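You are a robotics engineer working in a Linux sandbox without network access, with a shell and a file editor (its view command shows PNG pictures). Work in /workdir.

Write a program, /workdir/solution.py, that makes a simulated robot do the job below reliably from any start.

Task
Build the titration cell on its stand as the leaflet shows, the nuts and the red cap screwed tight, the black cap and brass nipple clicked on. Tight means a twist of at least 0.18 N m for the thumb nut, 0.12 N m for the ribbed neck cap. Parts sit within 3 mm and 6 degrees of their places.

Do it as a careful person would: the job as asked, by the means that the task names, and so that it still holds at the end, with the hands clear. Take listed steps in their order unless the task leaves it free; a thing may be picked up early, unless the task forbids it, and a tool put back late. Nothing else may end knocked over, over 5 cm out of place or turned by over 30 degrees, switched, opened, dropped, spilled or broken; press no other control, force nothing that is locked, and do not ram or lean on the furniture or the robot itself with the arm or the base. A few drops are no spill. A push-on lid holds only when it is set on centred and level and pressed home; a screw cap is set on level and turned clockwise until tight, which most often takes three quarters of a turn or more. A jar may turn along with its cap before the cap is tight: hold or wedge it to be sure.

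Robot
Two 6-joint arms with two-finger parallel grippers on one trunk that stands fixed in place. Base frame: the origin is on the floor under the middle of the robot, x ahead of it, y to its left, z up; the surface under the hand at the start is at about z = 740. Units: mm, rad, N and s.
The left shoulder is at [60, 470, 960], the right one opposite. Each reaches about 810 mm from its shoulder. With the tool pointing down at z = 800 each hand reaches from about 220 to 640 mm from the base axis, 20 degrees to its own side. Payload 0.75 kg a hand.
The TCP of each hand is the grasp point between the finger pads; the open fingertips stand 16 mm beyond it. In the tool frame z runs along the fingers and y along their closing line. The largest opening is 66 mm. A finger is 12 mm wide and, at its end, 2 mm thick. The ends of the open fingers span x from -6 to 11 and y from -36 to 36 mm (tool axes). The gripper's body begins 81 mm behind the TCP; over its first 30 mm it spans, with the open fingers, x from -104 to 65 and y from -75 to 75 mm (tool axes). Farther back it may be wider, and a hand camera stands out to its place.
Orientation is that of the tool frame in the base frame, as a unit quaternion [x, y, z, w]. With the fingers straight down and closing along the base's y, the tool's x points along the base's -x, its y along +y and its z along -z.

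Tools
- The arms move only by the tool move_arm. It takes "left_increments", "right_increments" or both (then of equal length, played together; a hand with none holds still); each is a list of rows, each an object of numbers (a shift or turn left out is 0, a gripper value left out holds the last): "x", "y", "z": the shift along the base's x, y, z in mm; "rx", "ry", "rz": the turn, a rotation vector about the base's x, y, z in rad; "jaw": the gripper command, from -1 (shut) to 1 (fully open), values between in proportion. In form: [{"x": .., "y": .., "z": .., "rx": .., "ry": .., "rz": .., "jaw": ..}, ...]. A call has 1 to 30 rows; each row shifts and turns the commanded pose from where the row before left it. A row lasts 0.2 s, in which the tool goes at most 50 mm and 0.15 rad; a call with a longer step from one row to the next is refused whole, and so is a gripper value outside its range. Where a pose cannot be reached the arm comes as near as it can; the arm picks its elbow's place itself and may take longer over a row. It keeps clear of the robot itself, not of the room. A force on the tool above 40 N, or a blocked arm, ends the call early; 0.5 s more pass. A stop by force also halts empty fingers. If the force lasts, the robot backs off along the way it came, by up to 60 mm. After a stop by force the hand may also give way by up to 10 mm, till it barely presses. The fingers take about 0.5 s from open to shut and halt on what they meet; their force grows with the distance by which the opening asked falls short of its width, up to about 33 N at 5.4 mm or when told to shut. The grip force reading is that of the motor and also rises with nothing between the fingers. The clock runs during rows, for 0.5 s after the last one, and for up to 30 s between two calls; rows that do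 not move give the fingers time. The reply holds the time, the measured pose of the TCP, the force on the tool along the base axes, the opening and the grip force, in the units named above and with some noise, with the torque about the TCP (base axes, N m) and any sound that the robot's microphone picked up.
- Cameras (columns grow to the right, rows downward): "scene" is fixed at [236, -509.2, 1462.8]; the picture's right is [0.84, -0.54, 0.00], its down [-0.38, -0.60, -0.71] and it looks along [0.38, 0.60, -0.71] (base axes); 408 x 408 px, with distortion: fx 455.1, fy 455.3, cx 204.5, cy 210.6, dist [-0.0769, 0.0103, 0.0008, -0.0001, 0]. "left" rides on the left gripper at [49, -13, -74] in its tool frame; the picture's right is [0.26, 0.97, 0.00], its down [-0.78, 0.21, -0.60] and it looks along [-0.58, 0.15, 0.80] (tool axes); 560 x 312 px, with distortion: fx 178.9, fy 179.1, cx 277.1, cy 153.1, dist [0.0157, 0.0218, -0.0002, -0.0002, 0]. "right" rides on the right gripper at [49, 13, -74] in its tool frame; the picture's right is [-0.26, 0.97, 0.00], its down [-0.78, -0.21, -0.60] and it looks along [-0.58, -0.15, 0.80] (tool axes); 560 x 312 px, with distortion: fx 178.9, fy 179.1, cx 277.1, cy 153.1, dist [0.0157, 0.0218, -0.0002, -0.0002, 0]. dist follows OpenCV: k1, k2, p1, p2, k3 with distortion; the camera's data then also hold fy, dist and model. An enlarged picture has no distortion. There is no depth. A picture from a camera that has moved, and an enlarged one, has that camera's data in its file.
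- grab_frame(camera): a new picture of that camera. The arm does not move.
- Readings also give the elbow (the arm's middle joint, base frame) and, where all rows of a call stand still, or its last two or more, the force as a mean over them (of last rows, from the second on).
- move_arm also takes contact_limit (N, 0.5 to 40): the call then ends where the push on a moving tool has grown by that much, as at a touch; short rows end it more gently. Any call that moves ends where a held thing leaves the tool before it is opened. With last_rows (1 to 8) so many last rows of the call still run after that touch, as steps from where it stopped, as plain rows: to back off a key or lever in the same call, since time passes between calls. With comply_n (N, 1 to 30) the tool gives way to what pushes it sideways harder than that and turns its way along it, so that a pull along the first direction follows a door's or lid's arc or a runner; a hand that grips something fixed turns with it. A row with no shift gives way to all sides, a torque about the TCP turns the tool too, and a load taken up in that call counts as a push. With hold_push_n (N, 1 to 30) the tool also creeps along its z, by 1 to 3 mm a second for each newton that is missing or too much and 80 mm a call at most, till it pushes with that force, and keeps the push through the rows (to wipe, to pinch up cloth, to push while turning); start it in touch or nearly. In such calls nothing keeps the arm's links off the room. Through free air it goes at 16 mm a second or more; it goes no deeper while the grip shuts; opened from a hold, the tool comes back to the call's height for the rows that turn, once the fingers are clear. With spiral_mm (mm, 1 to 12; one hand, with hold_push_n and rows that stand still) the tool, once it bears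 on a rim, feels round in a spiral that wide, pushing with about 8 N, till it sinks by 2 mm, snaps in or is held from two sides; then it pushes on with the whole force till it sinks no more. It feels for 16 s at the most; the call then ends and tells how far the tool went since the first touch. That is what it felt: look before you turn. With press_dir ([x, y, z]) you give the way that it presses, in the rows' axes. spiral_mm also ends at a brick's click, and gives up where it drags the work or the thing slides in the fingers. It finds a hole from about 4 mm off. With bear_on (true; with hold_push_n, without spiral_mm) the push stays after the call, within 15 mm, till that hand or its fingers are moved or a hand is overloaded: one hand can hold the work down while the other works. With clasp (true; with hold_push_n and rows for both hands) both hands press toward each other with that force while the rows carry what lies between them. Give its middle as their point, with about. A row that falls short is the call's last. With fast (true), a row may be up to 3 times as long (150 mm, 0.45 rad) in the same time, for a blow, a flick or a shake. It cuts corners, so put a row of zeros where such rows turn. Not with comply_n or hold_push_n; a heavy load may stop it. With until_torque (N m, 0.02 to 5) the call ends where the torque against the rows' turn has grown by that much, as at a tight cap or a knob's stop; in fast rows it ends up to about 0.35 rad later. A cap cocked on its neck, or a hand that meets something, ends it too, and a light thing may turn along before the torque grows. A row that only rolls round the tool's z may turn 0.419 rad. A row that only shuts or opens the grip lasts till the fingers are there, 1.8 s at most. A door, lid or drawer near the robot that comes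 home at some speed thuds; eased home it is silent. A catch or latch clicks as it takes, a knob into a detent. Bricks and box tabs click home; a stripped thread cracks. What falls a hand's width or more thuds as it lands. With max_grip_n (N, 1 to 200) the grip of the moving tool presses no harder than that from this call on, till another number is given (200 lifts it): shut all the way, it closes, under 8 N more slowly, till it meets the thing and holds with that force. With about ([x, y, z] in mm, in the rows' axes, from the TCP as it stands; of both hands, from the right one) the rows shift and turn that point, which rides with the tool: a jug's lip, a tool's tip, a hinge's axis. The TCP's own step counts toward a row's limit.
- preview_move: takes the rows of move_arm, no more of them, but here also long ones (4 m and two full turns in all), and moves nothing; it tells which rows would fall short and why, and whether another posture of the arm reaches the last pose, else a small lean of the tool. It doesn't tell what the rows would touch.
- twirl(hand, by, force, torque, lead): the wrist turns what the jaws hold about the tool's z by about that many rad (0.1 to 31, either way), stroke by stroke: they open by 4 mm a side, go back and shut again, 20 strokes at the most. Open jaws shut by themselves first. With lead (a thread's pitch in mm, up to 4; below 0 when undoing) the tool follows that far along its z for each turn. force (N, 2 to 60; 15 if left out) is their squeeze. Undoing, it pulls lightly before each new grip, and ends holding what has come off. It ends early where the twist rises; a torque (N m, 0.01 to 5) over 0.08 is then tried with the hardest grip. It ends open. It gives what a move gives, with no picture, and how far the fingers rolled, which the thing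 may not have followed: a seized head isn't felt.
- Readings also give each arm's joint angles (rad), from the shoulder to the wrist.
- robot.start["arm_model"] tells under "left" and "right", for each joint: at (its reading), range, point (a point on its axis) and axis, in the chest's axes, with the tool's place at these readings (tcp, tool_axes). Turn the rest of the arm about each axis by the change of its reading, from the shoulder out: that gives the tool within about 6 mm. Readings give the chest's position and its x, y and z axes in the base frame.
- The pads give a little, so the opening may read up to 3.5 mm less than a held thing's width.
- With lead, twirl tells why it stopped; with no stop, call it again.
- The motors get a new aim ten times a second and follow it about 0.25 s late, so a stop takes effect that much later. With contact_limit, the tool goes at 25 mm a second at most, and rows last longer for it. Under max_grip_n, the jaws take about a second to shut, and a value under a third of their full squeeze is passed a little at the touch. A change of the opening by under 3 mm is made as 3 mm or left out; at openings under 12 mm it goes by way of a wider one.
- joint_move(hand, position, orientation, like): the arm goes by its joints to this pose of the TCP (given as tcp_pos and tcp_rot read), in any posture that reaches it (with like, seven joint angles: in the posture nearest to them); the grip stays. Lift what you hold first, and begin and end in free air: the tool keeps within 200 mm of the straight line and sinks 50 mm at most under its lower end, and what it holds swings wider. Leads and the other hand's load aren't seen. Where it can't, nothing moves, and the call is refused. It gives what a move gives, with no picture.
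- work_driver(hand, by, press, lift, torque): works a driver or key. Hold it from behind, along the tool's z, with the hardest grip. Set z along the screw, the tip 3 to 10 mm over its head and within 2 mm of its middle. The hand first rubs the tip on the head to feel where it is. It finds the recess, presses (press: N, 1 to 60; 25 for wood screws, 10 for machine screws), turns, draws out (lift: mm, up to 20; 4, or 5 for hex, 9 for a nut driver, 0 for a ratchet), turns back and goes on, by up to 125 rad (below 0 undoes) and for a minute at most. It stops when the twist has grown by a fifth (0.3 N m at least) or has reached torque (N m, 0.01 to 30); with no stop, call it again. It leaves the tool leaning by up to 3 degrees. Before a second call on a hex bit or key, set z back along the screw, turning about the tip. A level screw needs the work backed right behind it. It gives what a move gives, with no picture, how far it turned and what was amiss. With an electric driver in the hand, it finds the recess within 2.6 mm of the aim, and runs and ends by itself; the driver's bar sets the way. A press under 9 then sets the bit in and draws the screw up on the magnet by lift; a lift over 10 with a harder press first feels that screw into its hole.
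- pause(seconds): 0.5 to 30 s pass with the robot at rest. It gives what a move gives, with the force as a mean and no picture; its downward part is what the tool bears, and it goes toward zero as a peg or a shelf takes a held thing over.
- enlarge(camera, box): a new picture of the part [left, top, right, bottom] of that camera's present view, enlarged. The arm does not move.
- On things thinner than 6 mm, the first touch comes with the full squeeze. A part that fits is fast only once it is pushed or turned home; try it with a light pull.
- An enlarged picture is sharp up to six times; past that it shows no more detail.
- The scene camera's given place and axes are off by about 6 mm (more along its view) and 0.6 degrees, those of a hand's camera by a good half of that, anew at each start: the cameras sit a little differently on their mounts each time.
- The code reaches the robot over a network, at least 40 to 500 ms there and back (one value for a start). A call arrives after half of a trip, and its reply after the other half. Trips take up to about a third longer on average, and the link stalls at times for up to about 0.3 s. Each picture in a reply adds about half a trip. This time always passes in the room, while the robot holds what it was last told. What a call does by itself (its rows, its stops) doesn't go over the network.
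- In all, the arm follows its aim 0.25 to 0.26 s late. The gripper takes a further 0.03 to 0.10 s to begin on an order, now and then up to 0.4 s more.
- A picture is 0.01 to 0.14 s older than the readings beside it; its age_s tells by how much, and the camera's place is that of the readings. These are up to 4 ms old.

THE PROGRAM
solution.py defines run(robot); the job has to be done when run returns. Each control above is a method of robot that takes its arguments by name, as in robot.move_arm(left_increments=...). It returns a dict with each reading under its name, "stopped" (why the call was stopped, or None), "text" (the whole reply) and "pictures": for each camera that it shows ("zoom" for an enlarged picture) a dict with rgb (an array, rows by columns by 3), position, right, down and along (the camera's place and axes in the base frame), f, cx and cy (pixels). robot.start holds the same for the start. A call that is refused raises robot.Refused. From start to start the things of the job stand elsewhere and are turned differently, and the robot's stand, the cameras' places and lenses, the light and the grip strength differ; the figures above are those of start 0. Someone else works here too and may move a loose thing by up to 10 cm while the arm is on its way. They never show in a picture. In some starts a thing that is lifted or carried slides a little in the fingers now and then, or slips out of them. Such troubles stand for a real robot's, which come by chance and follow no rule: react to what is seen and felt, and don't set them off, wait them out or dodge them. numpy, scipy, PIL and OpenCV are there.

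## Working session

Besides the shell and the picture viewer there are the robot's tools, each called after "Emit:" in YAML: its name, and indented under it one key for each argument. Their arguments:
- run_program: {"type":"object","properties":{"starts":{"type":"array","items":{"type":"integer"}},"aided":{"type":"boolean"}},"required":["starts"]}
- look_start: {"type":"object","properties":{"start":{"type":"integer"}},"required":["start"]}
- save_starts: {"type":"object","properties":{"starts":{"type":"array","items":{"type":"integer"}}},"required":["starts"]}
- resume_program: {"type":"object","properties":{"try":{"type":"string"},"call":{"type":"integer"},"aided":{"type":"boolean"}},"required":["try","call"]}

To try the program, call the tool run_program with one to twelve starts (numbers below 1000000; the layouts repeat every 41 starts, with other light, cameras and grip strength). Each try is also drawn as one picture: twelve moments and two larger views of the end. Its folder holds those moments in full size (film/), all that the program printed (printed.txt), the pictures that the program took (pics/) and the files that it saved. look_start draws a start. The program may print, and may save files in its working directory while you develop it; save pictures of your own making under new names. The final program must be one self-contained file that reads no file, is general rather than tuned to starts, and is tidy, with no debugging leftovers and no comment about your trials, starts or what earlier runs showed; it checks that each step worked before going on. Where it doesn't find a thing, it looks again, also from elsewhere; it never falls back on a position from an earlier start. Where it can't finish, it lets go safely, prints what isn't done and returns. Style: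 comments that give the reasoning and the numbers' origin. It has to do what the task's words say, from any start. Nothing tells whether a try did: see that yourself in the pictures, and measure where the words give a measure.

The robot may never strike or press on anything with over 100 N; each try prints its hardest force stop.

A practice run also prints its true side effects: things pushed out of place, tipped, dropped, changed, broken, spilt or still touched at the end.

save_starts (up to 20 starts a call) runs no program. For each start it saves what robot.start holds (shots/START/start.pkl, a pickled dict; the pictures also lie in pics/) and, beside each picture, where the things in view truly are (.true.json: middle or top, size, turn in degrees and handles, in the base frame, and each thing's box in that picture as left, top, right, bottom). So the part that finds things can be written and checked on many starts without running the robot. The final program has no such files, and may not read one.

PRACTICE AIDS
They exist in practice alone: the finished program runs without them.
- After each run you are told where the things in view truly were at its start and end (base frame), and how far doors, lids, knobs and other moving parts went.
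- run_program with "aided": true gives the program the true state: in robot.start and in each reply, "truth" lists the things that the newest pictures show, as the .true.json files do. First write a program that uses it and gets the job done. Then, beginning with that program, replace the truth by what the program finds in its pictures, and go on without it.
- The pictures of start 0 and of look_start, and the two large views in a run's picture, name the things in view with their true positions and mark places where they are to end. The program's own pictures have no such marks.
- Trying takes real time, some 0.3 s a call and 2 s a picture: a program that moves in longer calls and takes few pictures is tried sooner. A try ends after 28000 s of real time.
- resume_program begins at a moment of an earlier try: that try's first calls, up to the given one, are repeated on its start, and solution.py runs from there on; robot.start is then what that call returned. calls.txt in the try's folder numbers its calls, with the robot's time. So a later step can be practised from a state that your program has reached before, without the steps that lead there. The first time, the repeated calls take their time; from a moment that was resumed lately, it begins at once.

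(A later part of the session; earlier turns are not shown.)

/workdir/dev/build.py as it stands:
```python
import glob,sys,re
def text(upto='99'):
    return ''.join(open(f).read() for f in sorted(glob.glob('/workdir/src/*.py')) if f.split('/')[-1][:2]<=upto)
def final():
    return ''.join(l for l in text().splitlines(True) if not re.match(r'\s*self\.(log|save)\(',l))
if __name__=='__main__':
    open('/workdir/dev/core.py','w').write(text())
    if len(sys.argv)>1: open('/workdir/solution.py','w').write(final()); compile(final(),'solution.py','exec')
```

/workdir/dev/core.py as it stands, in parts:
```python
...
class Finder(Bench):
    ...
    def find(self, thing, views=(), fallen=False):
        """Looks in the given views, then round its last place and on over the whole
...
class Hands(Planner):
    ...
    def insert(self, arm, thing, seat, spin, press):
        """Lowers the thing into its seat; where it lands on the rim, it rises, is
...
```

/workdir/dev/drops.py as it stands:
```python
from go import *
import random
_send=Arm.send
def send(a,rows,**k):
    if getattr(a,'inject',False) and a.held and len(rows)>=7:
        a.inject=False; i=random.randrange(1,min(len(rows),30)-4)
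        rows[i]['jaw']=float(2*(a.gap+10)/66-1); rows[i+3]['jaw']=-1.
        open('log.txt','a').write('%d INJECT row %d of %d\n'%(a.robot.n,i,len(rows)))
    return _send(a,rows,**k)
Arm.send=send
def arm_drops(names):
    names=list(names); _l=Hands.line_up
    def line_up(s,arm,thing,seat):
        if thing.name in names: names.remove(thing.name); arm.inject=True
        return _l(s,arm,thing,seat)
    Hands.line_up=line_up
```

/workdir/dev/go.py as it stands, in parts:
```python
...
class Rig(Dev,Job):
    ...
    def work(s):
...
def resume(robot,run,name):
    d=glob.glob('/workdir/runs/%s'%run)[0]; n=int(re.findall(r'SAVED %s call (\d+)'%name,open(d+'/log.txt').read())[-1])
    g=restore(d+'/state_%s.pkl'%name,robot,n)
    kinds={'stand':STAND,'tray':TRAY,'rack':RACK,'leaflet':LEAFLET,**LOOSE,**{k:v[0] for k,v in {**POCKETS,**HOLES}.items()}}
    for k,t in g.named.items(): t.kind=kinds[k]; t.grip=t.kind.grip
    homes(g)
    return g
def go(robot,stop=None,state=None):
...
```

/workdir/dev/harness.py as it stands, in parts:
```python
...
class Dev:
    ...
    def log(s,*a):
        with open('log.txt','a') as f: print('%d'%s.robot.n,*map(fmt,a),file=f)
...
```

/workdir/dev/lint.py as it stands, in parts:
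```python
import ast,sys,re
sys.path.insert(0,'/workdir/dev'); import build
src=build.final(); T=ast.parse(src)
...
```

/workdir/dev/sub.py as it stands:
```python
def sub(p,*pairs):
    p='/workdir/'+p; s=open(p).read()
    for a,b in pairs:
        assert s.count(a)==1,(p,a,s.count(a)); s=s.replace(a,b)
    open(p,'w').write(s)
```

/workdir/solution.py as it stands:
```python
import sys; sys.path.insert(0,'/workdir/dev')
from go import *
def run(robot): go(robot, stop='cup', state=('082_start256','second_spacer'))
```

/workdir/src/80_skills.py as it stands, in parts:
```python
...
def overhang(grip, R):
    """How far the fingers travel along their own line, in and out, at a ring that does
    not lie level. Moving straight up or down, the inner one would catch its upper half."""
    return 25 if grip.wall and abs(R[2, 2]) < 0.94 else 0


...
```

View /tmp/m.png

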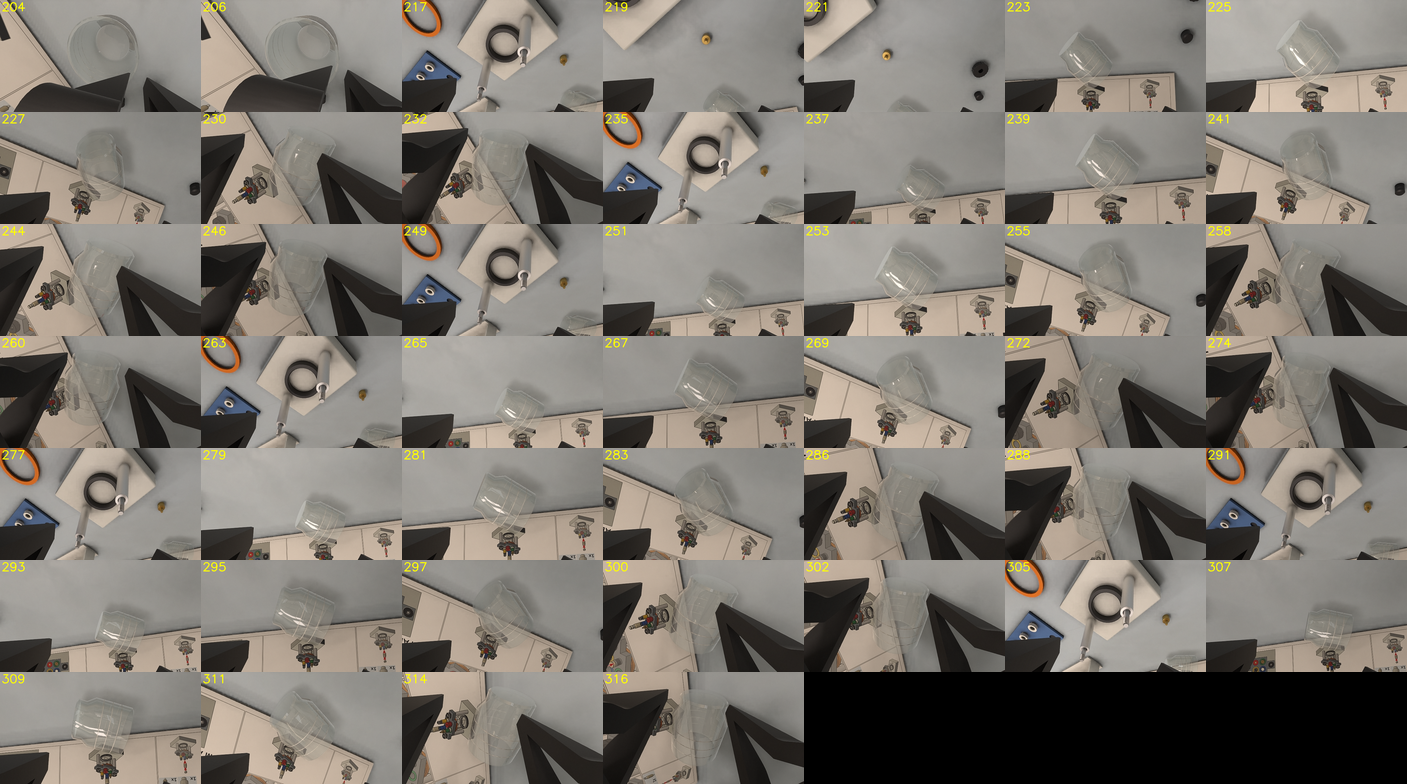

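```bash
cd /workdir; grep -E "^(227|230|232|241|244|246)\." runs/083_start256/log.txt; cd dev; cat > /tmp/b.py <<'E'
from sub import sub
sub('src/80_skills.py',
('''    """How far the fingers travel along their own line, in and out, at a ring that does
    not lie level. Moving straight up or down, the inner one would catch its upper half."""
    return 25 if grip.wall and abs(R[2, 2]) < 0.94 else 0
''','''    """How far the fingers travel along their own line, in and out, at a ring or a wide thing
    that does not stand level. Moving straight up or down, one would catch its upper half."""
    return 25 if (grip.wall or grip.width > 40) and abs(R[2, 2]) < 0.94 else 0
'''))
E
python3 - < /tmp/b.py; python3 build.py
```

```text
227.48 left cup 0.60 [323] d [-0.2  0.3 -0.3] [ 0.  0. -0.] 0.08s
230.49 left cup 0.59 [382] d [-1.  -0.7  0.5] [-0.   0.   0.2] 0.10s
232.50 left cup 0.37 [409] d [-0.1  0.   0.5] [-0.   0.   0.1] 0.12s
241.68 left cup 0.62 [318] d [ 0.1  0.1 -0.6] [-0.  0. -1.] 0.22s
244.69 left cup 0.55 [382] d [-0.9 -0.7  0.1] [-0.   0.1  0.1] 0.08s
246.70 left cup 0.29 [411] d [0.4 0.2 0.2] [ 0. -0.  0.] 0.11s
```

Emit:
resume_program:
  try: "runs/082_start256"
  call: 199

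```text
start 256: the program ran to its end; ended at 399 s after 32 calls; force stops 0; side effects: none; picture: runs/084_start256/film.png
truly, at the start (base frame, mm): cell stand middle [524.0, 87.0, 813.0], turned -68.0 degrees; cell cup middle [617.0, 260.0, 777.0], turned -106.0 degrees; cell gasket middle [361.0, 127.0, 745.0], turned -122.0 degrees; cell head middle [399.0, 396.0, 754.0], turned -126.0 degrees; spacer middle [428.0, -97.0, 784.0], turned -82.0 degrees; spacer middle [436.0, -151.0, 784.0], turned -82.0 degrees; small stir bar middle [444.0, -206.0, 756.0], turned -82.0 degrees; joint sleeve middle [374.0, -104.0, 754.0], turned -82.0 degrees; joint sleeve middle [381.0, -159.0, 754.0], turned -82.0 degrees; joint sleeve middle [389.0, -213.0, 754.0], turned -82.0 degrees; septum plug middle [397.0, -268.0, 751.0], turned -82.0 degrees; generator electrode middle [591.0, -138.0, 806.0], turned -81.0 degrees; indicator electrode middle [607.0, -237.0, 810.0], turned -81.0 degrees; gas inlet middle [583.0, -89.0, 807.0], turned -81.0 degrees; bead tube middle [599.0, -188.0, 848.0], turned -81.0 degrees; vent stopper middle [451.0, -260.0, 754.0], turned -82.0 degrees
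truly, at the end (base frame, mm): cell stand middle [403.0, 105.0, 813.0], turned -73.0 degrees; cell cup middle [403.0, 105.0, 817.0], turned 151.0 degrees; cell gasket middle [295.0, -23.0, 745.0], turned -138.0 degrees; cell head middle [399.0, 396.0, 754.0], turned -126.0 degrees; spacer middle [388.0, 157.0, 820.0], turned -26.0 degrees; spacer middle [420.0, 52.0, 820.0], turned -107.0 degrees; small stir bar middle [443.0, -206.0, 756.0], turned -82.0 degrees; joint sleeve middle [373.0, -105.0, 754.0], turned -82.0 degrees; joint sleeve middle [381.0, -159.0, 754.0], turned -82.0 degrees; joint sleeve middle [389.0, -214.0, 754.0], turned -82.0 degrees; septum plug middle [397.0, -268.0, 751.0], turned -82.0 degrees; generator electrode middle [591.0, -138.0, 806.0], turned -81.0 degrees; indicator electrode middle [607.0, -237.0, 810.0], turned -81.0 degrees; gas inlet middle [583.0, -89.0, 807.0], turned -81.0 degrees; bead tube middle [599.0, -188.0, 848.0], turned -81.0 degrees; vent stopper middle [451.0, -260.0, 754.0], turned -82.0 degrees
stopped after cup
```

```bash
cd /workdir; cat > solution.py <<'E'
import sys; sys.path.insert(0,'/workdir/dev')
from go import *
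def run(robot):
    g=resume(robot,'083_start256','lost'); g.stop='cup'
    g.find(g.named['cup'],fallen=True)
    try: g.work()
    except KeyboardInterrupt: print('stopped after cup')
    except Exception as e: g.log('FAILED',traceback.format_exc()); print('FAILED',repr(e))
E
```

```text
(no output)
```

Emit:
resume_program:
  try: "runs/083_start256"
  call: 305

```text
start 256: the program ran to its end; ended at 642 s after 41 calls; force stops 0; side effects: none; picture: runs/085_start256/film.png
truly, at the start (base frame, mm): cell stand middle [524.0, 87.0, 813.0], turned -68.0 degrees; cell cup middle [617.0, 260.0, 777.0], turned -106.0 degrees; cell gasket middle [361.0, 127.0, 745.0], turned -122.0 degrees; cell head middle [399.0, 396.0, 754.0], turned -126.0 degrees; spacer middle [428.0, -97.0, 784.0], turned -82.0 degrees; spacer middle [436.0, -151.0, 784.0], turned -82.0 degrees; small stir bar middle [444.0, -206.0, 756.0], turned -82.0 degrees; joint sleeve middle [374.0, -104.0, 754.0], turned -82.0 degrees; joint sleeve middle [381.0, -159.0, 754.0], turned -82.0 degrees; joint sleeve middle [389.0, -213.0, 754.0], turned -82.0 degrees; septum plug middle [397.0, -268.0, 751.0], turned -82.0 degrees; generator electrode middle [591.0, -138.0, 806.0], turned -81.0 degrees; indicator electrode middle [607.0, -237.0, 810.0], turned -81.0 degrees; gas inlet middle [583.0, -89.0, 807.0], turned -81.0 degrees; bead tube middle [599.0, -188.0, 848.0], turned -81.0 degrees; vent stopper middle [451.0, -260.0, 754.0], turned -82.0 degrees
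truly, at the end (base frame, mm): cell stand middle [403.0, 105.0, 813.0], turned -73.0 degrees; cell cup middle [403.0, 105.0, 817.0], turned -165.0 degrees; cell gasket middle [295.0, -23.0, 745.0], turned -138.0 degrees; cell head middle [399.0, 396.0, 754.0], turned -126.0 degrees; spacer middle [388.0, 157.0, 820.0], turned -26.0 degrees; spacer middle [420.0, 52.0, 820.0], turned -107.0 degrees; small stir bar middle [443.0, -206.0, 756.0], turned -82.0 degrees; joint sleeve middle [373.0, -105.0, 754.0], turned -82.0 degrees; joint sleeve middle [381.0, -159.0, 754.0], turned -82.0 degrees; joint sleeve middle [389.0, -214.0, 754.0], turned -82.0 degrees; septum plug middle [397.0, -268.0, 751.0], turned -82.0 degrees; generator electrode middle [591.0, -138.0, 806.0], turned -81.0 degrees; indicator electrode middle [607.0, -237.0, 810.0], turned -81.0 degrees; gas inlet middle [583.0, -89.0, 807.0], turned -81.0 degrees; bead tube middle [599.0, -188.0, 848.0], turned -81.0 degrees; vent stopper middle [451.0, -260.0, 754.0], turned -82.0 degrees
stopped after cup
```

```bash
cd /workdir; grep -E "plan|grasped|LOST|find|SEATED" runs/085_start256/log.txt | cut -c1-150; cat > solution.py <<'E'
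import sys; sys.path.insert(0,'/workdir/dev')
from drops import *
def run(robot):
    arm_drops(['cup']); go(robot, stop='cup')
E
```

```text
305 find cup 0.00 None
307 find cup 0.28 [717.8 103.1 773. ]
309 find cup 0.28 [740.  291.7 773. ]
311 find cup 0.29 [699.5  71.1 740. ]
315 find cup 0.67 [535.9 173.7 740. ]
317 plan cup (12, 'left', 0)
326 grasped cup 3.00 3.50 [-1.   0.7 -2. ] [-5.8  3.6  0.8]
327 plan cup (12, 'left', 1)
346 SEATED cup [-0.4  1.5 -0. ] 0.84
```

Emit:
run_program:
  starts: [256,258,259,260,261,262,263,264]

```text
start 256: the program ran to its end; ended at 1897 s after 803 calls; force stops 0; side effects: none; picture: runs/086_start256/film.png
truly, at the start (base frame, mm): cell stand middle [524.0, 87.0, 813.0], turned -68.0 degrees; cell cup middle [617.0, 260.0, 777.0], turned -106.0 degrees; cell gasket middle [361.0, 127.0, 745.0], turned -122.0 degrees; cell head middle [399.0, 396.0, 754.0], turned -126.0 degrees; spacer middle [428.0, -97.0, 784.0], turned -82.0 degrees; spacer middle [436.0, -151.0, 784.0], turned -82.0 degrees; small stir bar middle [444.0, -206.0, 756.0], turned -82.0 degrees; joint sleeve middle [374.0, -104.0, 754.0], turned -82.0 degrees; joint sleeve middle [381.0, -159.0, 754.0], turned -82.0 degrees; joint sleeve middle [389.0, -213.0, 754.0], turned -82.0 degrees; septum plug middle [397.0, -268.0, 751.0], turned -82.0 degrees; generator electrode middle [591.0, -138.0, 806.0], turned -81.0 degrees; indicator electrode middle [607.0, -237.0, 810.0], turned -81.0 degrees; gas inlet middle [583.0, -89.0, 807.0], turned -81.0 degrees; bead tube middle [599.0, -188.0, 848.0], turned -81.0 degrees; vent stopper middle [451.0, -260.0, 754.0], turned -82.0 degrees
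truly, at the end (base frame, mm): cell stand middle [406.0, 109.0, 813.0], turned -74.0 degrees; cell cup middle [555.0, 197.0, 783.0], turned -158.0 degrees; cell gasket middle [294.0, -23.0, 745.0], turned -138.0 degrees; cell head middle [399.0, 396.0, 754.0], turned -126.0 degrees; spacer middle [391.0, 162.0, 820.0], turned -26.0 degrees; spacer middle [422.0, 57.0, 820.0], turned -106.0 degrees; small stir bar middle [444.0, -206.0, 756.0], turned -82.0 degrees; joint sleeve middle [374.0, -104.0, 754.0], turned -82.0 degrees; joint sleeve middle [381.0, -159.0, 754.0], turned -82.0 degrees; joint sleeve middle [389.0, -213.0, 754.0], turned -82.0 degrees; septum plug middle [397.0, -268.0, 751.0], turned -82.0 degrees; generator electrode middle [591.0, -138.0, 806.0], turned -81.0 degrees; indicator electrode middle [607.0, -237.0, 810.0], turned -81.0 degrees; gas inlet middle [583.0, -89.0, 807.0], turned -81.0 degrees; bead tube middle [599.0, -188.0, 848.0], turned -81.0 degrees; vent stopper middle [451.0, -260.0, 754.0], turned -82.0 degrees
FAILED after ['second spacer'] Trouble('the cup does not come right: it is not where it was')

start 258: the program ran to its end; ended at 1796 s after 771 calls; force stops 0; side effects: none; picture: runs/086_start258/film.png
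truly, at the start (base frame, mm): cell stand middle [527.0, 90.0, 813.0], turned -96.0 degrees; cell cup middle [665.0, 119.0, 777.0], turned -78.0 degrees; cell gasket middle [374.0, 184.0, 745.0], turned -88.0 degrees; cell head middle [403.0, 375.0, 754.0], turned -64.0 degrees; spacer middle [479.0, -100.0, 784.0], turned -67.0 degrees; spacer middle [500.0, -150.0, 784.0], turned -67.0 degrees; small stir bar middle [522.0, -201.0, 756.0], turned -67.0 degrees; joint sleeve middle [428.0, -121.0, 754.0], turned -67.0 degrees; joint sleeve middle [450.0, -172.0, 754.0], turned -67.0 degrees; joint sleeve middle [471.0, -223.0, 754.0], turned -67.0 degrees; septum plug middle [492.0, -273.0, 751.0], turned -67.0 degrees; generator electrode middle [663.0, -113.0, 806.0], turned -90.0 degrees; indicator electrode middle [664.0, -213.0, 810.0], turned -90.0 degrees; gas inlet middle [663.0, -63.0, 807.0], turned -90.0 degrees; bead tube middle [664.0, -163.0, 848.0], turned -90.0 degrees; vent stopper middle [543.0, -252.0, 754.0], turned -67.0 degrees
truly, at the end (base frame, mm): cell stand middle [389.0, 31.0, 813.0], turned -119.0 degrees; cell cup middle [605.0, -19.0, 781.0], turned -124.0 degrees; cell gasket middle [374.0, 184.0, 745.0], turned -88.0 degrees; cell head middle [403.0, 375.0, 754.0], turned -64.0 degrees; spacer middle [416.0, 79.0, 820.0], turned -22.0 degrees; spacer middle [362.0, -17.0, 820.0], turned -49.0 degrees; small stir bar middle [522.0, -201.0, 756.0], turned -67.0 degrees; joint sleeve middle [428.0, -121.0, 754.0], turned -67.0 degrees; joint sleeve middle [450.0, -172.0, 754.0], turned -67.0 degrees; joint sleeve middle [471.0, -223.0, 754.0], turned -67.0 degrees; septum plug middle [492.0, -273.0, 751.0], turned -67.0 degrees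; generator electrode middle [663.0, -113.0, 806.0], turned -90.0 degrees; indicator electrode middle [664.0, -213.0, 810.0], turned -90.0 degrees; gas inlet middle [663.0, -63.0, 807.0], turned -90.0 degrees; bead tube middle [664.0, -163.0, 848.0], turned -90.0 degrees; vent stopper middle [543.0, -252.0, 754.0], turned -67.0 degrees
FAILED after ['second spacer'] Trouble('the cup does not come right: it is not where it was')

start 259: the program ran to its end; ended at 467 s after 237 calls; force stops 0; side effects: none; picture: runs/086_start259/film.png
truly, at the start (base frame, mm): cell stand middle [501.0, 68.0, 813.0], turned -110.0 degrees; cell cup middle [650.0, 174.0, 777.0], turned -82.0 degrees; cell gasket middle [394.0, 240.0, 745.0], turned -97.0 degrees; cell head middle [363.0, 391.0, 754.0], turned -79.0 degrees; spacer middle [443.0, -77.0, 784.0], turned -73.0 degrees; spacer middle [459.0, -129.0, 784.0], turned -73.0 degrees; small stir bar middle [475.0, -182.0, 756.0], turned -73.0 degrees; joint sleeve middle [390.0, -93.0, 754.0], turned -73.0 degrees; joint sleeve middle [407.0, -145.0, 754.0], turned -73.0 degrees; joint sleeve middle [423.0, -198.0, 754.0], turned -73.0 degrees; septum plug middle [439.0, -250.0, 751.0], turned -73.0 degrees; generator electrode middle [661.0, -170.0, 806.0], turned -94.0 degrees; indicator electrode middle [654.0, -270.0, 810.0], turned -94.0 degrees; gas inlet middle [664.0, -121.0, 807.0], turned -94.0 degrees; bead tube middle [657.0, -220.0, 848.0], turned -94.0 degrees; vent stopper middle [491.0, -234.0, 754.0], turned -73.0 degrees
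truly, at the end (base frame, mm): cell stand middle [427.0, 93.0, 813.0], turned -107.0 degrees; cell cup middle [427.0, 93.0, 817.0], turned -57.0 degrees; cell gasket middle [394.0, 240.0, 745.0], turned -97.0 degrees; cell head middle [363.0, 391.0, 754.0], turned -79.0 degrees; spacer middle [444.0, 145.0, 820.0], turned -98.0 degrees; spacer middle [411.0, 40.0, 820.0], turned -98.0 degrees; small stir bar middle [475.0, -182.0, 756.0], turned -73.0 degrees; joint sleeve middle [390.0, -93.0, 754.0], turned -73.0 degrees; joint sleeve middle [407.0, -145.0, 754.0], turned -73.0 degrees; joint sleeve middle [423.0, -198.0, 754.0], turned -73.0 degrees; septum plug middle [439.0, -250.0, 751.0], turned -73.0 degrees; generator electrode middle [661.0, -170.0, 806.0], turned -94.0 degrees; indicator electrode middle [654.0, -270.0, 810.0], turned -94.0 degrees; gas inlet middle [664.0, -121.0, 807.0], turned -94.0 degrees; bead tube middle [657.0, -220.0, 848.0], turned -94.0 degrees; vent stopper middle [491.0, -234.0, 754.0], turned -73.0 degrees
stopped after cup

start 260: the program ran to its end; ended at 484 s after 258 calls; force stops 0; side effects: none; picture: runs/086_start260/film.png
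truly, at the start (base frame, mm): cell stand middle [472.0, 70.0, 813.0], turned -114.0 degrees; cell cup middle [652.0, 122.0, 777.0], turned -54.0 degrees; cell gasket middle [474.0, 234.0, 745.0], turned -83.0 degrees; cell head middle [422.0, 389.0, 754.0], turned -111.0 degrees; spacer middle [551.0, -108.0, 784.0], turned -90.0 degrees; spacer middle [552.0, -163.0, 784.0], turned -90.0 degrees; small stir bar middle [552.0, -218.0, 756.0], turned -90.0 degrees; joint sleeve middle [496.0, -109.0, 754.0], turned -90.0 degrees; joint sleeve middle [497.0, -164.0, 754.0], turned -90.0 degrees; joint sleeve middle [497.0, -219.0, 754.0], turned -90.0 degrees; septum plug middle [497.0, -274.0, 751.0], turned -90.0 degrees; generator electrode middle [651.0, -109.0, 806.0], turned -83.0 degrees; indicator electrode middle [664.0, -209.0, 810.0], turned -83.0 degrees; gas inlet middle [645.0, -60.0, 807.0], turned -83.0 degrees; bead tube middle [657.0, -159.0, 848.0], turned -83.0 degrees; vent stopper middle [552.0, -273.0, 754.0], turned -90.0 degrees
truly, at the end (base frame, mm): cell stand middle [413.0, 96.0, 813.0], turned -117.0 degrees; cell cup middle [414.0, 96.0, 817.0], turned -159.0 degrees; cell gasket middle [474.0, 234.0, 745.0], turned -83.0 degrees; cell head middle [422.0, 389.0, 754.0], turned -111.0 degrees; spacer middle [439.0, 145.0, 820.0], turned -40.0 degrees; spacer middle [388.0, 47.0, 820.0], turned -52.0 degrees; small stir bar middle [552.0, -218.0, 756.0], turned -90.0 degrees; joint sleeve middle [497.0, -164.0, 754.0], turned -90.0 degrees; joint sleeve middle [497.0, -219.0, 754.0], turned -90.0 degrees; septum plug middle [497.0, -274.0, 751.0], turned -90.0 degrees; generator electrode middle [651.0, -109.0, 806.0], turned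 -83.0 degrees; indicator electrode middle [664.0, -209.0, 810.0], turned -83.0 degrees; gas inlet middle [645.0, -60.0, 807.0], turned -83.0 degrees; bead tube middle [657.0, -159.0, 848.0], turned -83.0 degrees; vent stopper middle [552.0, -273.0, 754.0], turned -90.0 degrees; thumb nut middle [664.0, 272.0, 748.0], turned -120.0 degrees
stopped after cup

start 261: the program ran to its end; ended at 397 s after 230 calls; force stops 0; side effects: none; picture: runs/086_start261/film.png
truly, at the start (base frame, mm): cell stand middle [441.0, 78.0, 813.0], turned -87.0 degrees; cell cup middle [632.0, 236.0, 777.0], turned -86.0 degrees; cell gasket middle [389.0, 232.0, 745.0], turned -93.0 degrees; cell head middle [396.0, 368.0, 754.0], turned -98.0 degrees; spacer middle [383.0, -81.0, 784.0], turned -70.0 degrees; spacer middle [402.0, -133.0, 784.0], turned -70.0 degrees; small stir bar middle [421.0, -185.0, 756.0], turned -70.0 degrees; joint sleeve middle [331.0, -101.0, 754.0], turned -70.0 degrees; joint sleeve middle [351.0, -152.0, 754.0], turned -70.0 degrees; joint sleeve middle [370.0, -204.0, 754.0], turned -70.0 degrees; septum plug middle [389.0, -255.0, 751.0], turned -70.0 degrees; generator electrode middle [610.0, -72.0, 806.0], turned -70.0 degrees; indicator electrode middle [645.0, -166.0, 810.0], turned -70.0 degrees; gas inlet middle [593.0, -25.0, 807.0], turned -70.0 degrees; bead tube middle [627.0, -119.0, 848.0], turned -70.0 degrees; vent stopper middle [441.0, -236.0, 754.0], turned -70.0 degrees
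truly, at the end (base frame, mm): cell stand middle [397.0, 97.0, 813.0], turned -94.0 degrees; cell cup middle [397.0, 98.0, 817.0], turned 42.0 degrees; cell gasket middle [389.0, 232.0, 745.0], turned -93.0 degrees; cell head middle [396.0, 368.0, 754.0], turned -98.0 degrees; spacer middle [401.0, 152.0, 820.0], turned -54.0 degrees; spacer middle [394.0, 43.0, 820.0], turned -101.0 degrees; small stir bar middle [421.0, -185.0, 756.0], turned -69.0 degrees; joint sleeve middle [331.0, -101.0, 754.0], turned -69.0 degrees; joint sleeve middle [350.0, -153.0, 754.0], turned -69.0 degrees; joint sleeve middle [369.0, -204.0, 754.0], turned -69.0 degrees; septum plug middle [389.0, -255.0, 751.0], turned -69.0 degrees; generator electrode middle [610.0, -72.0, 806.0], turned -70.0 degrees; indicator electrode middle [645.0, -166.0, 810.0], turned -70.0 degrees; gas inlet middle [593.0, -25.0, 807.0], turned -70.0 degrees; bead tube middle [627.0, -119.0, 848.0], turned -70.0 degrees; vent stopper middle [440.0, -236.0, 754.0], turned -69.0 degrees
stopped after cup

start 262: the program ran to its end; ended at 437 s after 251 calls; force stops 0; side effects: none; picture: runs/086_start262/film.png
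truly, at the start (base frame, mm): cell stand middle [492.0, 90.0, 813.0], turned -107.0 degrees; cell cup middle [641.0, 249.0, 777.0], turned -97.0 degrees; cell gasket middle [445.0, 234.0, 745.0], turned -92.0 degrees; cell head middle [442.0, 373.0, 754.0], turned -120.0 degrees; spacer middle [543.0, -54.0, 784.0], turned -88.0 degrees; spacer middle [544.0, -109.0, 784.0], turned -88.0 degrees; small stir bar middle [546.0, -164.0, 756.0], turned -88.0 degrees; joint sleeve middle [488.0, -55.0, 754.0], turned -88.0 degrees; joint sleeve middle [489.0, -110.0, 754.0], turned -88.0 degrees; joint sleeve middle [491.0, -165.0, 754.0], turned -88.0 degrees; septum plug middle [492.0, -220.0, 751.0], turned -88.0 degrees; generator electrode middle [665.0, -141.0, 806.0], turned -99.0 degrees; indicator electrode middle [649.0, -240.0, 810.0], turned -99.0 degrees; gas inlet middle [673.0, -91.0, 807.0], turned -99.0 degrees; bead tube middle [657.0, -190.0, 848.0], turned -99.0 degrees; vent stopper middle [547.0, -219.0, 754.0], turned -88.0 degrees
truly, at the end (base frame, mm): cell stand middle [373.0, 68.0, 813.0], turned -106.0 degrees; cell cup middle [373.0, 68.0, 817.0], turned -88.0 degrees; cell gasket middle [445.0, 234.0, 745.0], turned -92.0 degrees; cell head middle [442.0, 373.0, 754.0], turned -120.0 degrees; spacer middle [389.0, 122.0, 820.0], turned -40.0 degrees; spacer middle [358.0, 16.0, 820.0], turned -68.0 degrees; small stir bar middle [545.0, -165.0, 756.0], turned -88.0 degrees; joint sleeve middle [487.0, -56.0, 754.0], turned -88.0 degrees; joint sleeve middle [488.0, -111.0, 754.0], turned -88.0 degrees; joint sleeve middle [490.0, -166.0, 754.0], turned -88.0 degrees; septum plug middle [492.0, -221.0, 751.0], turned -88.0 degrees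; generator electrode middle [665.0, -141.0, 806.0], turned -99.0 degrees; indicator electrode middle [649.0, -240.0, 810.0], turned -99.0 degrees; gas inlet middle [673.0, -91.0, 807.0], turned -99.0 degrees; bead tube middle [657.0, -190.0, 848.0], turned -99.0 degrees; vent stopper middle [547.0, -220.0, 754.0], turned -88.0 degrees
stopped after cup

start 263: the program ran to its end; ended at 519 s after 315 calls; force stops 0; side effects: none; picture: runs/086_start263/film.png
truly, at the start (base frame, mm): cell stand middle [513.0, 78.0, 813.0], turned -92.0 degrees; cell cup middle [608.0, 243.0, 777.0], turned -78.0 degrees; cell gasket middle [332.0, 127.0, 745.0], turned -63.0 degrees; cell head middle [481.0, 365.0, 754.0], turned -83.0 degrees; spacer middle [503.0, -100.0, 784.0], turned -108.0 degrees; spacer middle [486.0, -153.0, 784.0], turned -108.0 degrees; small stir bar middle [469.0, -205.0, 756.0], turned -108.0 degrees; joint sleeve middle [451.0, -84.0, 754.0], turned -108.0 degrees; joint sleeve middle [434.0, -136.0, 754.0], turned -108.0 degrees; joint sleeve middle [417.0, -188.0, 754.0], turned -108.0 degrees; septum plug middle [400.0, -241.0, 751.0], turned -108.0 degrees; generator electrode middle [606.0, -142.0, 806.0], turned -78.0 degrees; indicator electrode middle [627.0, -240.0, 810.0], turned -78.0 degrees; gas inlet middle [595.0, -93.0, 807.0], turned -78.0 degrees; bead tube middle [616.0, -191.0, 848.0], turned -78.0 degrees; vent stopper middle [452.0, -257.0, 754.0], turned -108.0 degrees
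truly, at the end (base frame, mm): cell stand middle [410.0, 102.0, 813.0], turned -97.0 degrees; cell cup middle [410.0, 102.0, 817.0], turned -71.0 degrees; cell gasket middle [288.0, 262.0, 745.0], turned -52.0 degrees; cell head middle [481.0, 365.0, 754.0], turned -83.0 degrees; spacer middle [417.0, 156.0, 820.0], turned -136.0 degrees; spacer middle [404.0, 48.0, 820.0], turned -49.0 degrees; small stir bar middle [469.0, -206.0, 756.0], turned -108.0 degrees; joint sleeve middle [450.0, -84.0, 754.0], turned -108.0 degrees; joint sleeve middle [433.0, -136.0, 754.0], turned -108.0 degrees; joint sleeve middle [416.0, -189.0, 754.0], turned -108.0 degrees; septum plug middle [399.0, -241.0, 751.0], turned -108.0 degrees; generator electrode middle [606.0, -142.0, 806.0], turned -78.0 degrees; indicator electrode middle [627.0, -240.0, 810.0], turned -78.0 degrees; gas inlet middle [595.0, -93.0, 807.0], turned -78.0 degrees; bead tube middle [616.0, -191.0, 848.0], turned -78.0 degrees; vent stopper middle [452.0, -258.0, 754.0], turned -108.0 degrees
stopped after cup

start 264: the program ran to its end; ended at 406 s after 236 calls; force stops 0; side effects: none; picture: runs/086_start264/film.png
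truly, at the start (base frame, mm): cell stand middle [448.0, 64.0, 813.0], turned -84.0 degrees; cell cup middle [584.0, 106.0, 777.0], turned -70.0 degrees; cell gasket middle [361.0, 222.0, 745.0], turned -54.0 degrees; cell head middle [477.0, 393.0, 754.0], turned -113.0 degrees; spacer middle [496.0, -102.0, 784.0], turned -104.0 degrees; spacer middle [483.0, -156.0, 784.0], turned -104.0 degrees; small stir bar middle [471.0, -209.0, 756.0], turned -104.0 degrees; joint sleeve middle [443.0, -89.0, 754.0], turned -104.0 degrees; joint sleeve middle [430.0, -143.0, 754.0], turned -104.0 degrees; joint sleeve middle [417.0, -196.0, 754.0], turned -104.0 degrees; septum plug middle [404.0, -250.0, 751.0], turned -104.0 degrees; generator electrode middle [625.0, -98.0, 806.0], turned -102.0 degrees; indicator electrode middle [604.0, -196.0, 810.0], turned -102.0 degrees; gas inlet middle [635.0, -49.0, 807.0], turned -102.0 degrees; bead tube middle [615.0, -147.0, 848.0], turned -102.0 degrees; vent stopper middle [458.0, -262.0, 754.0], turned -104.0 degrees
truly, at the end (base frame, mm): cell stand middle [359.0, 25.0, 813.0], turned -85.0 degrees; cell cup middle [359.0, 26.0, 817.0], turned -151.0 degrees; cell gasket middle [361.0, 222.0, 745.0], turned -54.0 degrees; cell head middle [477.0, 393.0, 754.0], turned -113.0 degrees; spacer middle [354.0, 81.0, 820.0], turned -105.0 degrees; spacer middle [364.0, -29.0, 820.0], turned -83.0 degrees; small stir bar middle [470.0, -209.0, 756.0], turned -104.0 degrees; joint sleeve middle [443.0, -89.0, 754.0], turned -104.0 degrees; joint sleeve middle [430.0, -143.0, 754.0], turned -104.0 degrees; joint sleeve middle [417.0, -196.0, 754.0], turned -104.0 degrees; septum plug middle [404.0, -250.0, 751.0],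 turned -104.0 degrees; generator electrode middle [625.0, -98.0, 806.0], turned -102.0 degrees; indicator electrode middle [604.0, -196.0, 810.0], turned -102.0 degrees; gas inlet middle [635.0, -49.0, 807.0], turned -102.0 degrees; bead tube middle [615.0, -147.0, 848.0], turned -102.0 degrees; vent stopper middle [458.0, -262.0, 754.0], turned -104.0 degrees
stopped after cup
```

```bash
cd /workdir; for s in 256 258; do echo == $s; grep -E "plan cup|grasped cup|LOST|find cup|SEATED cup|INJECT|TEXT" runs/086_start$s/log.txt | cut -c1-130 | awk '{k=$2 $3 $4 $5 $6; if(k!=p) print; p=k}' | head -34; done; for s in 259 260 261 262 263 264; do echo == $s; grep -E "plan cup|LOST|INJECT" runs/086_start$s/log.txt | cut -c1-130 ; done; python3 - <<'E'
import cv2,numpy as np
a=[cv2.imread('/workdir/runs/086_start%d/film.png'%s)[600:1000] for s in (256,258)]
cv2.imwrite('/tmp/m.png',np.vstack(a))
E
```

```text
== 256
74 find cup 0.61 [613.6 263.1 740. ]
193 plan cup (11, 'left', 0)
207 grasped cup 3.00 3.50 [ 1.  -0.6 -0.7] [-5.3  2.  -0.1]
208 plan cup (12, 'left', 0)
208 INJECT row 7 of 17
209 LOST cup it slipped out of the left hand
220 find cup 0.00 None
224 find cup 0.65 [534.3 177.6 740. ]
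226 plan cup (12, 'left', 0)
236 grasped cup 3.00 3.50 [ 0.4  0.  -0. ] [ 3.8 -1.7  8.6]
237 plan cup (12, 'left', 0)
238 TEXT stopped in row 1 (left hand): the held thing left the tool; the commanded pose is now the measured one
239 LOST cup it slipped out of the left hand
242 find cup 0.00 None
244 find cup 0.30 [582.  169.9 773. ]
248 find cup 0.40 [529.1 232.3 773. ]
332 plan cup (11, 'left', 90) (5, 'left', 49)
334 LOST cup it is not where it was
336 find cup 0.00 None
340 find cup 0.39 [554.2 196.1 740. ]
384 find cup 0.40 [562.3 193.4 814.6]
424 plan cup (5, 'left', 145) (3, 'left', 44)
426 LOST cup it is not where it was
428 find cup 0.00 None
430 find cup 0.25 [511.4 261.7 773. ]
434 find cup 0.38 [563.6 192.5 814.6]
518 plan cup (5, 'left', 145) (3, 'left', 44)
520 LOST cup it is not where it was
522 find cup 0.00 None
524 find cup 0.25 [511.7 261.8 773. ]
528 find cup 0.35 [553.3 196.6 740. ]
570 find cup 0.37 [528.4 231.8 773. ]
610 plan cup (11, 'left', 90) (5, 'left', 49)
612 LOST cup it is not where it was
== 258
74 find cup 0.66 [667.9 123.5 740. ]
93 TEXT stops so far: 1
93 TEXT stopped in row 3 (left hand): the arm was blocked; the commanded pose is now the measured one
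94 TEXT stops so far: 1
94 LOST stand the left arm was stopped on its way
95 TEXT stops so far: 1
204 plan cup (5, 'left', 35)
205 TEXT stops so far: 1
218 grasped cup 3.20 3.50 [ 0.2  0.4 -2.4] [ 2.9 -1.8  5.7]
219 TEXT stops so far: 1
219 plan cup (11, 'left', 35)
219 INJECT row 9 of 16
220 TEXT stops so far: 1
220 LOST cup it slipped out of the left hand
221 TEXT stops so far: 1
231 find cup 0.00 None
232 TEXT stops so far: 1
233 find cup 0.26 [410.8 146.7 813. ]
234 TEXT stops so far: 1
235 find cup 0.28 [373.8 181.7 814.6]
236 TEXT stops so far: 1
238 find cup 0.29 [ 357.2 -154.1  783. ]
239 TEXT stops so far: 1
243 find cup 0.30 [611.  -48.1 773. ]
244 TEXT stops so far: 1
246 find cup 0.30 [611.  -48.1 773. ]
247 TEXT stops so far: 1
249 find cup 0.30 [611.  -48.1 773. ]
250 TEXT stops so far: 1
251 find cup 0.30 [611.  -48.1 773. ]
252 TEXT stops so far: 1
254 find cup 0.30 [611.  -48.1 773. ]
255 TEXT stops so far: 1
257 find cup 0.30 [611.  -48.1 773. ]
== 259
167 plan cup (8, 'left', 20)
180 plan cup (12, 'left', 20)
180 INJECT row 4 of 14
181 LOST cup it slipped out of the left hand
206 plan cup (-4, 'left', 49)
219 plan cup (11, 'left', 49)
== 260
170 plan cup (6, 'left', 35)
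184 plan cup (11, 'left', 34)
184 INJECT row 2 of 14
185 LOST cup it slipped out of the left hand
228 plan cup (3, 'left', 49)
240 plan cup (11, 'left', 49)
== 261
167 plan cup (10, 'left', 10)
179 plan cup (12, 'left', 10)
179 INJECT row 8 of 14
180 LOST cup it slipped out of the left hand
199 plan cup (3, 'right', 49)
211 plan cup (10, 'right', 49)
== 262
173 plan cup (9, 'left', 20)
186 plan cup (12, 'left', 20)
186 INJECT row 3 of 17
187 LOST cup it slipped out of the left hand
220 plan cup (10, 'left', 10)
231 plan cup (12, 'left', 10)
== 263
203 plan cup (11, 'left', 0)
216 plan cup (12, 'left', 0)
216 INJECT row 10 of 16
217 LOST cup it slipped out of the left hand
236 plan cup (11, 'left', 90) (5, 'left', 49)
264 plan cup (5, 'left', 49)
276 plan cup (11, 'left', 50)
== 264
170 plan cup (9, 'left', 20)
183 plan cup (12, 'left', 20)
183 INJECT row 6 of 13
184 LOST cup it slipped out of the left hand
201 plan cup (11, 'left', 0)
215 plan cup (12, 'left', 0)
```

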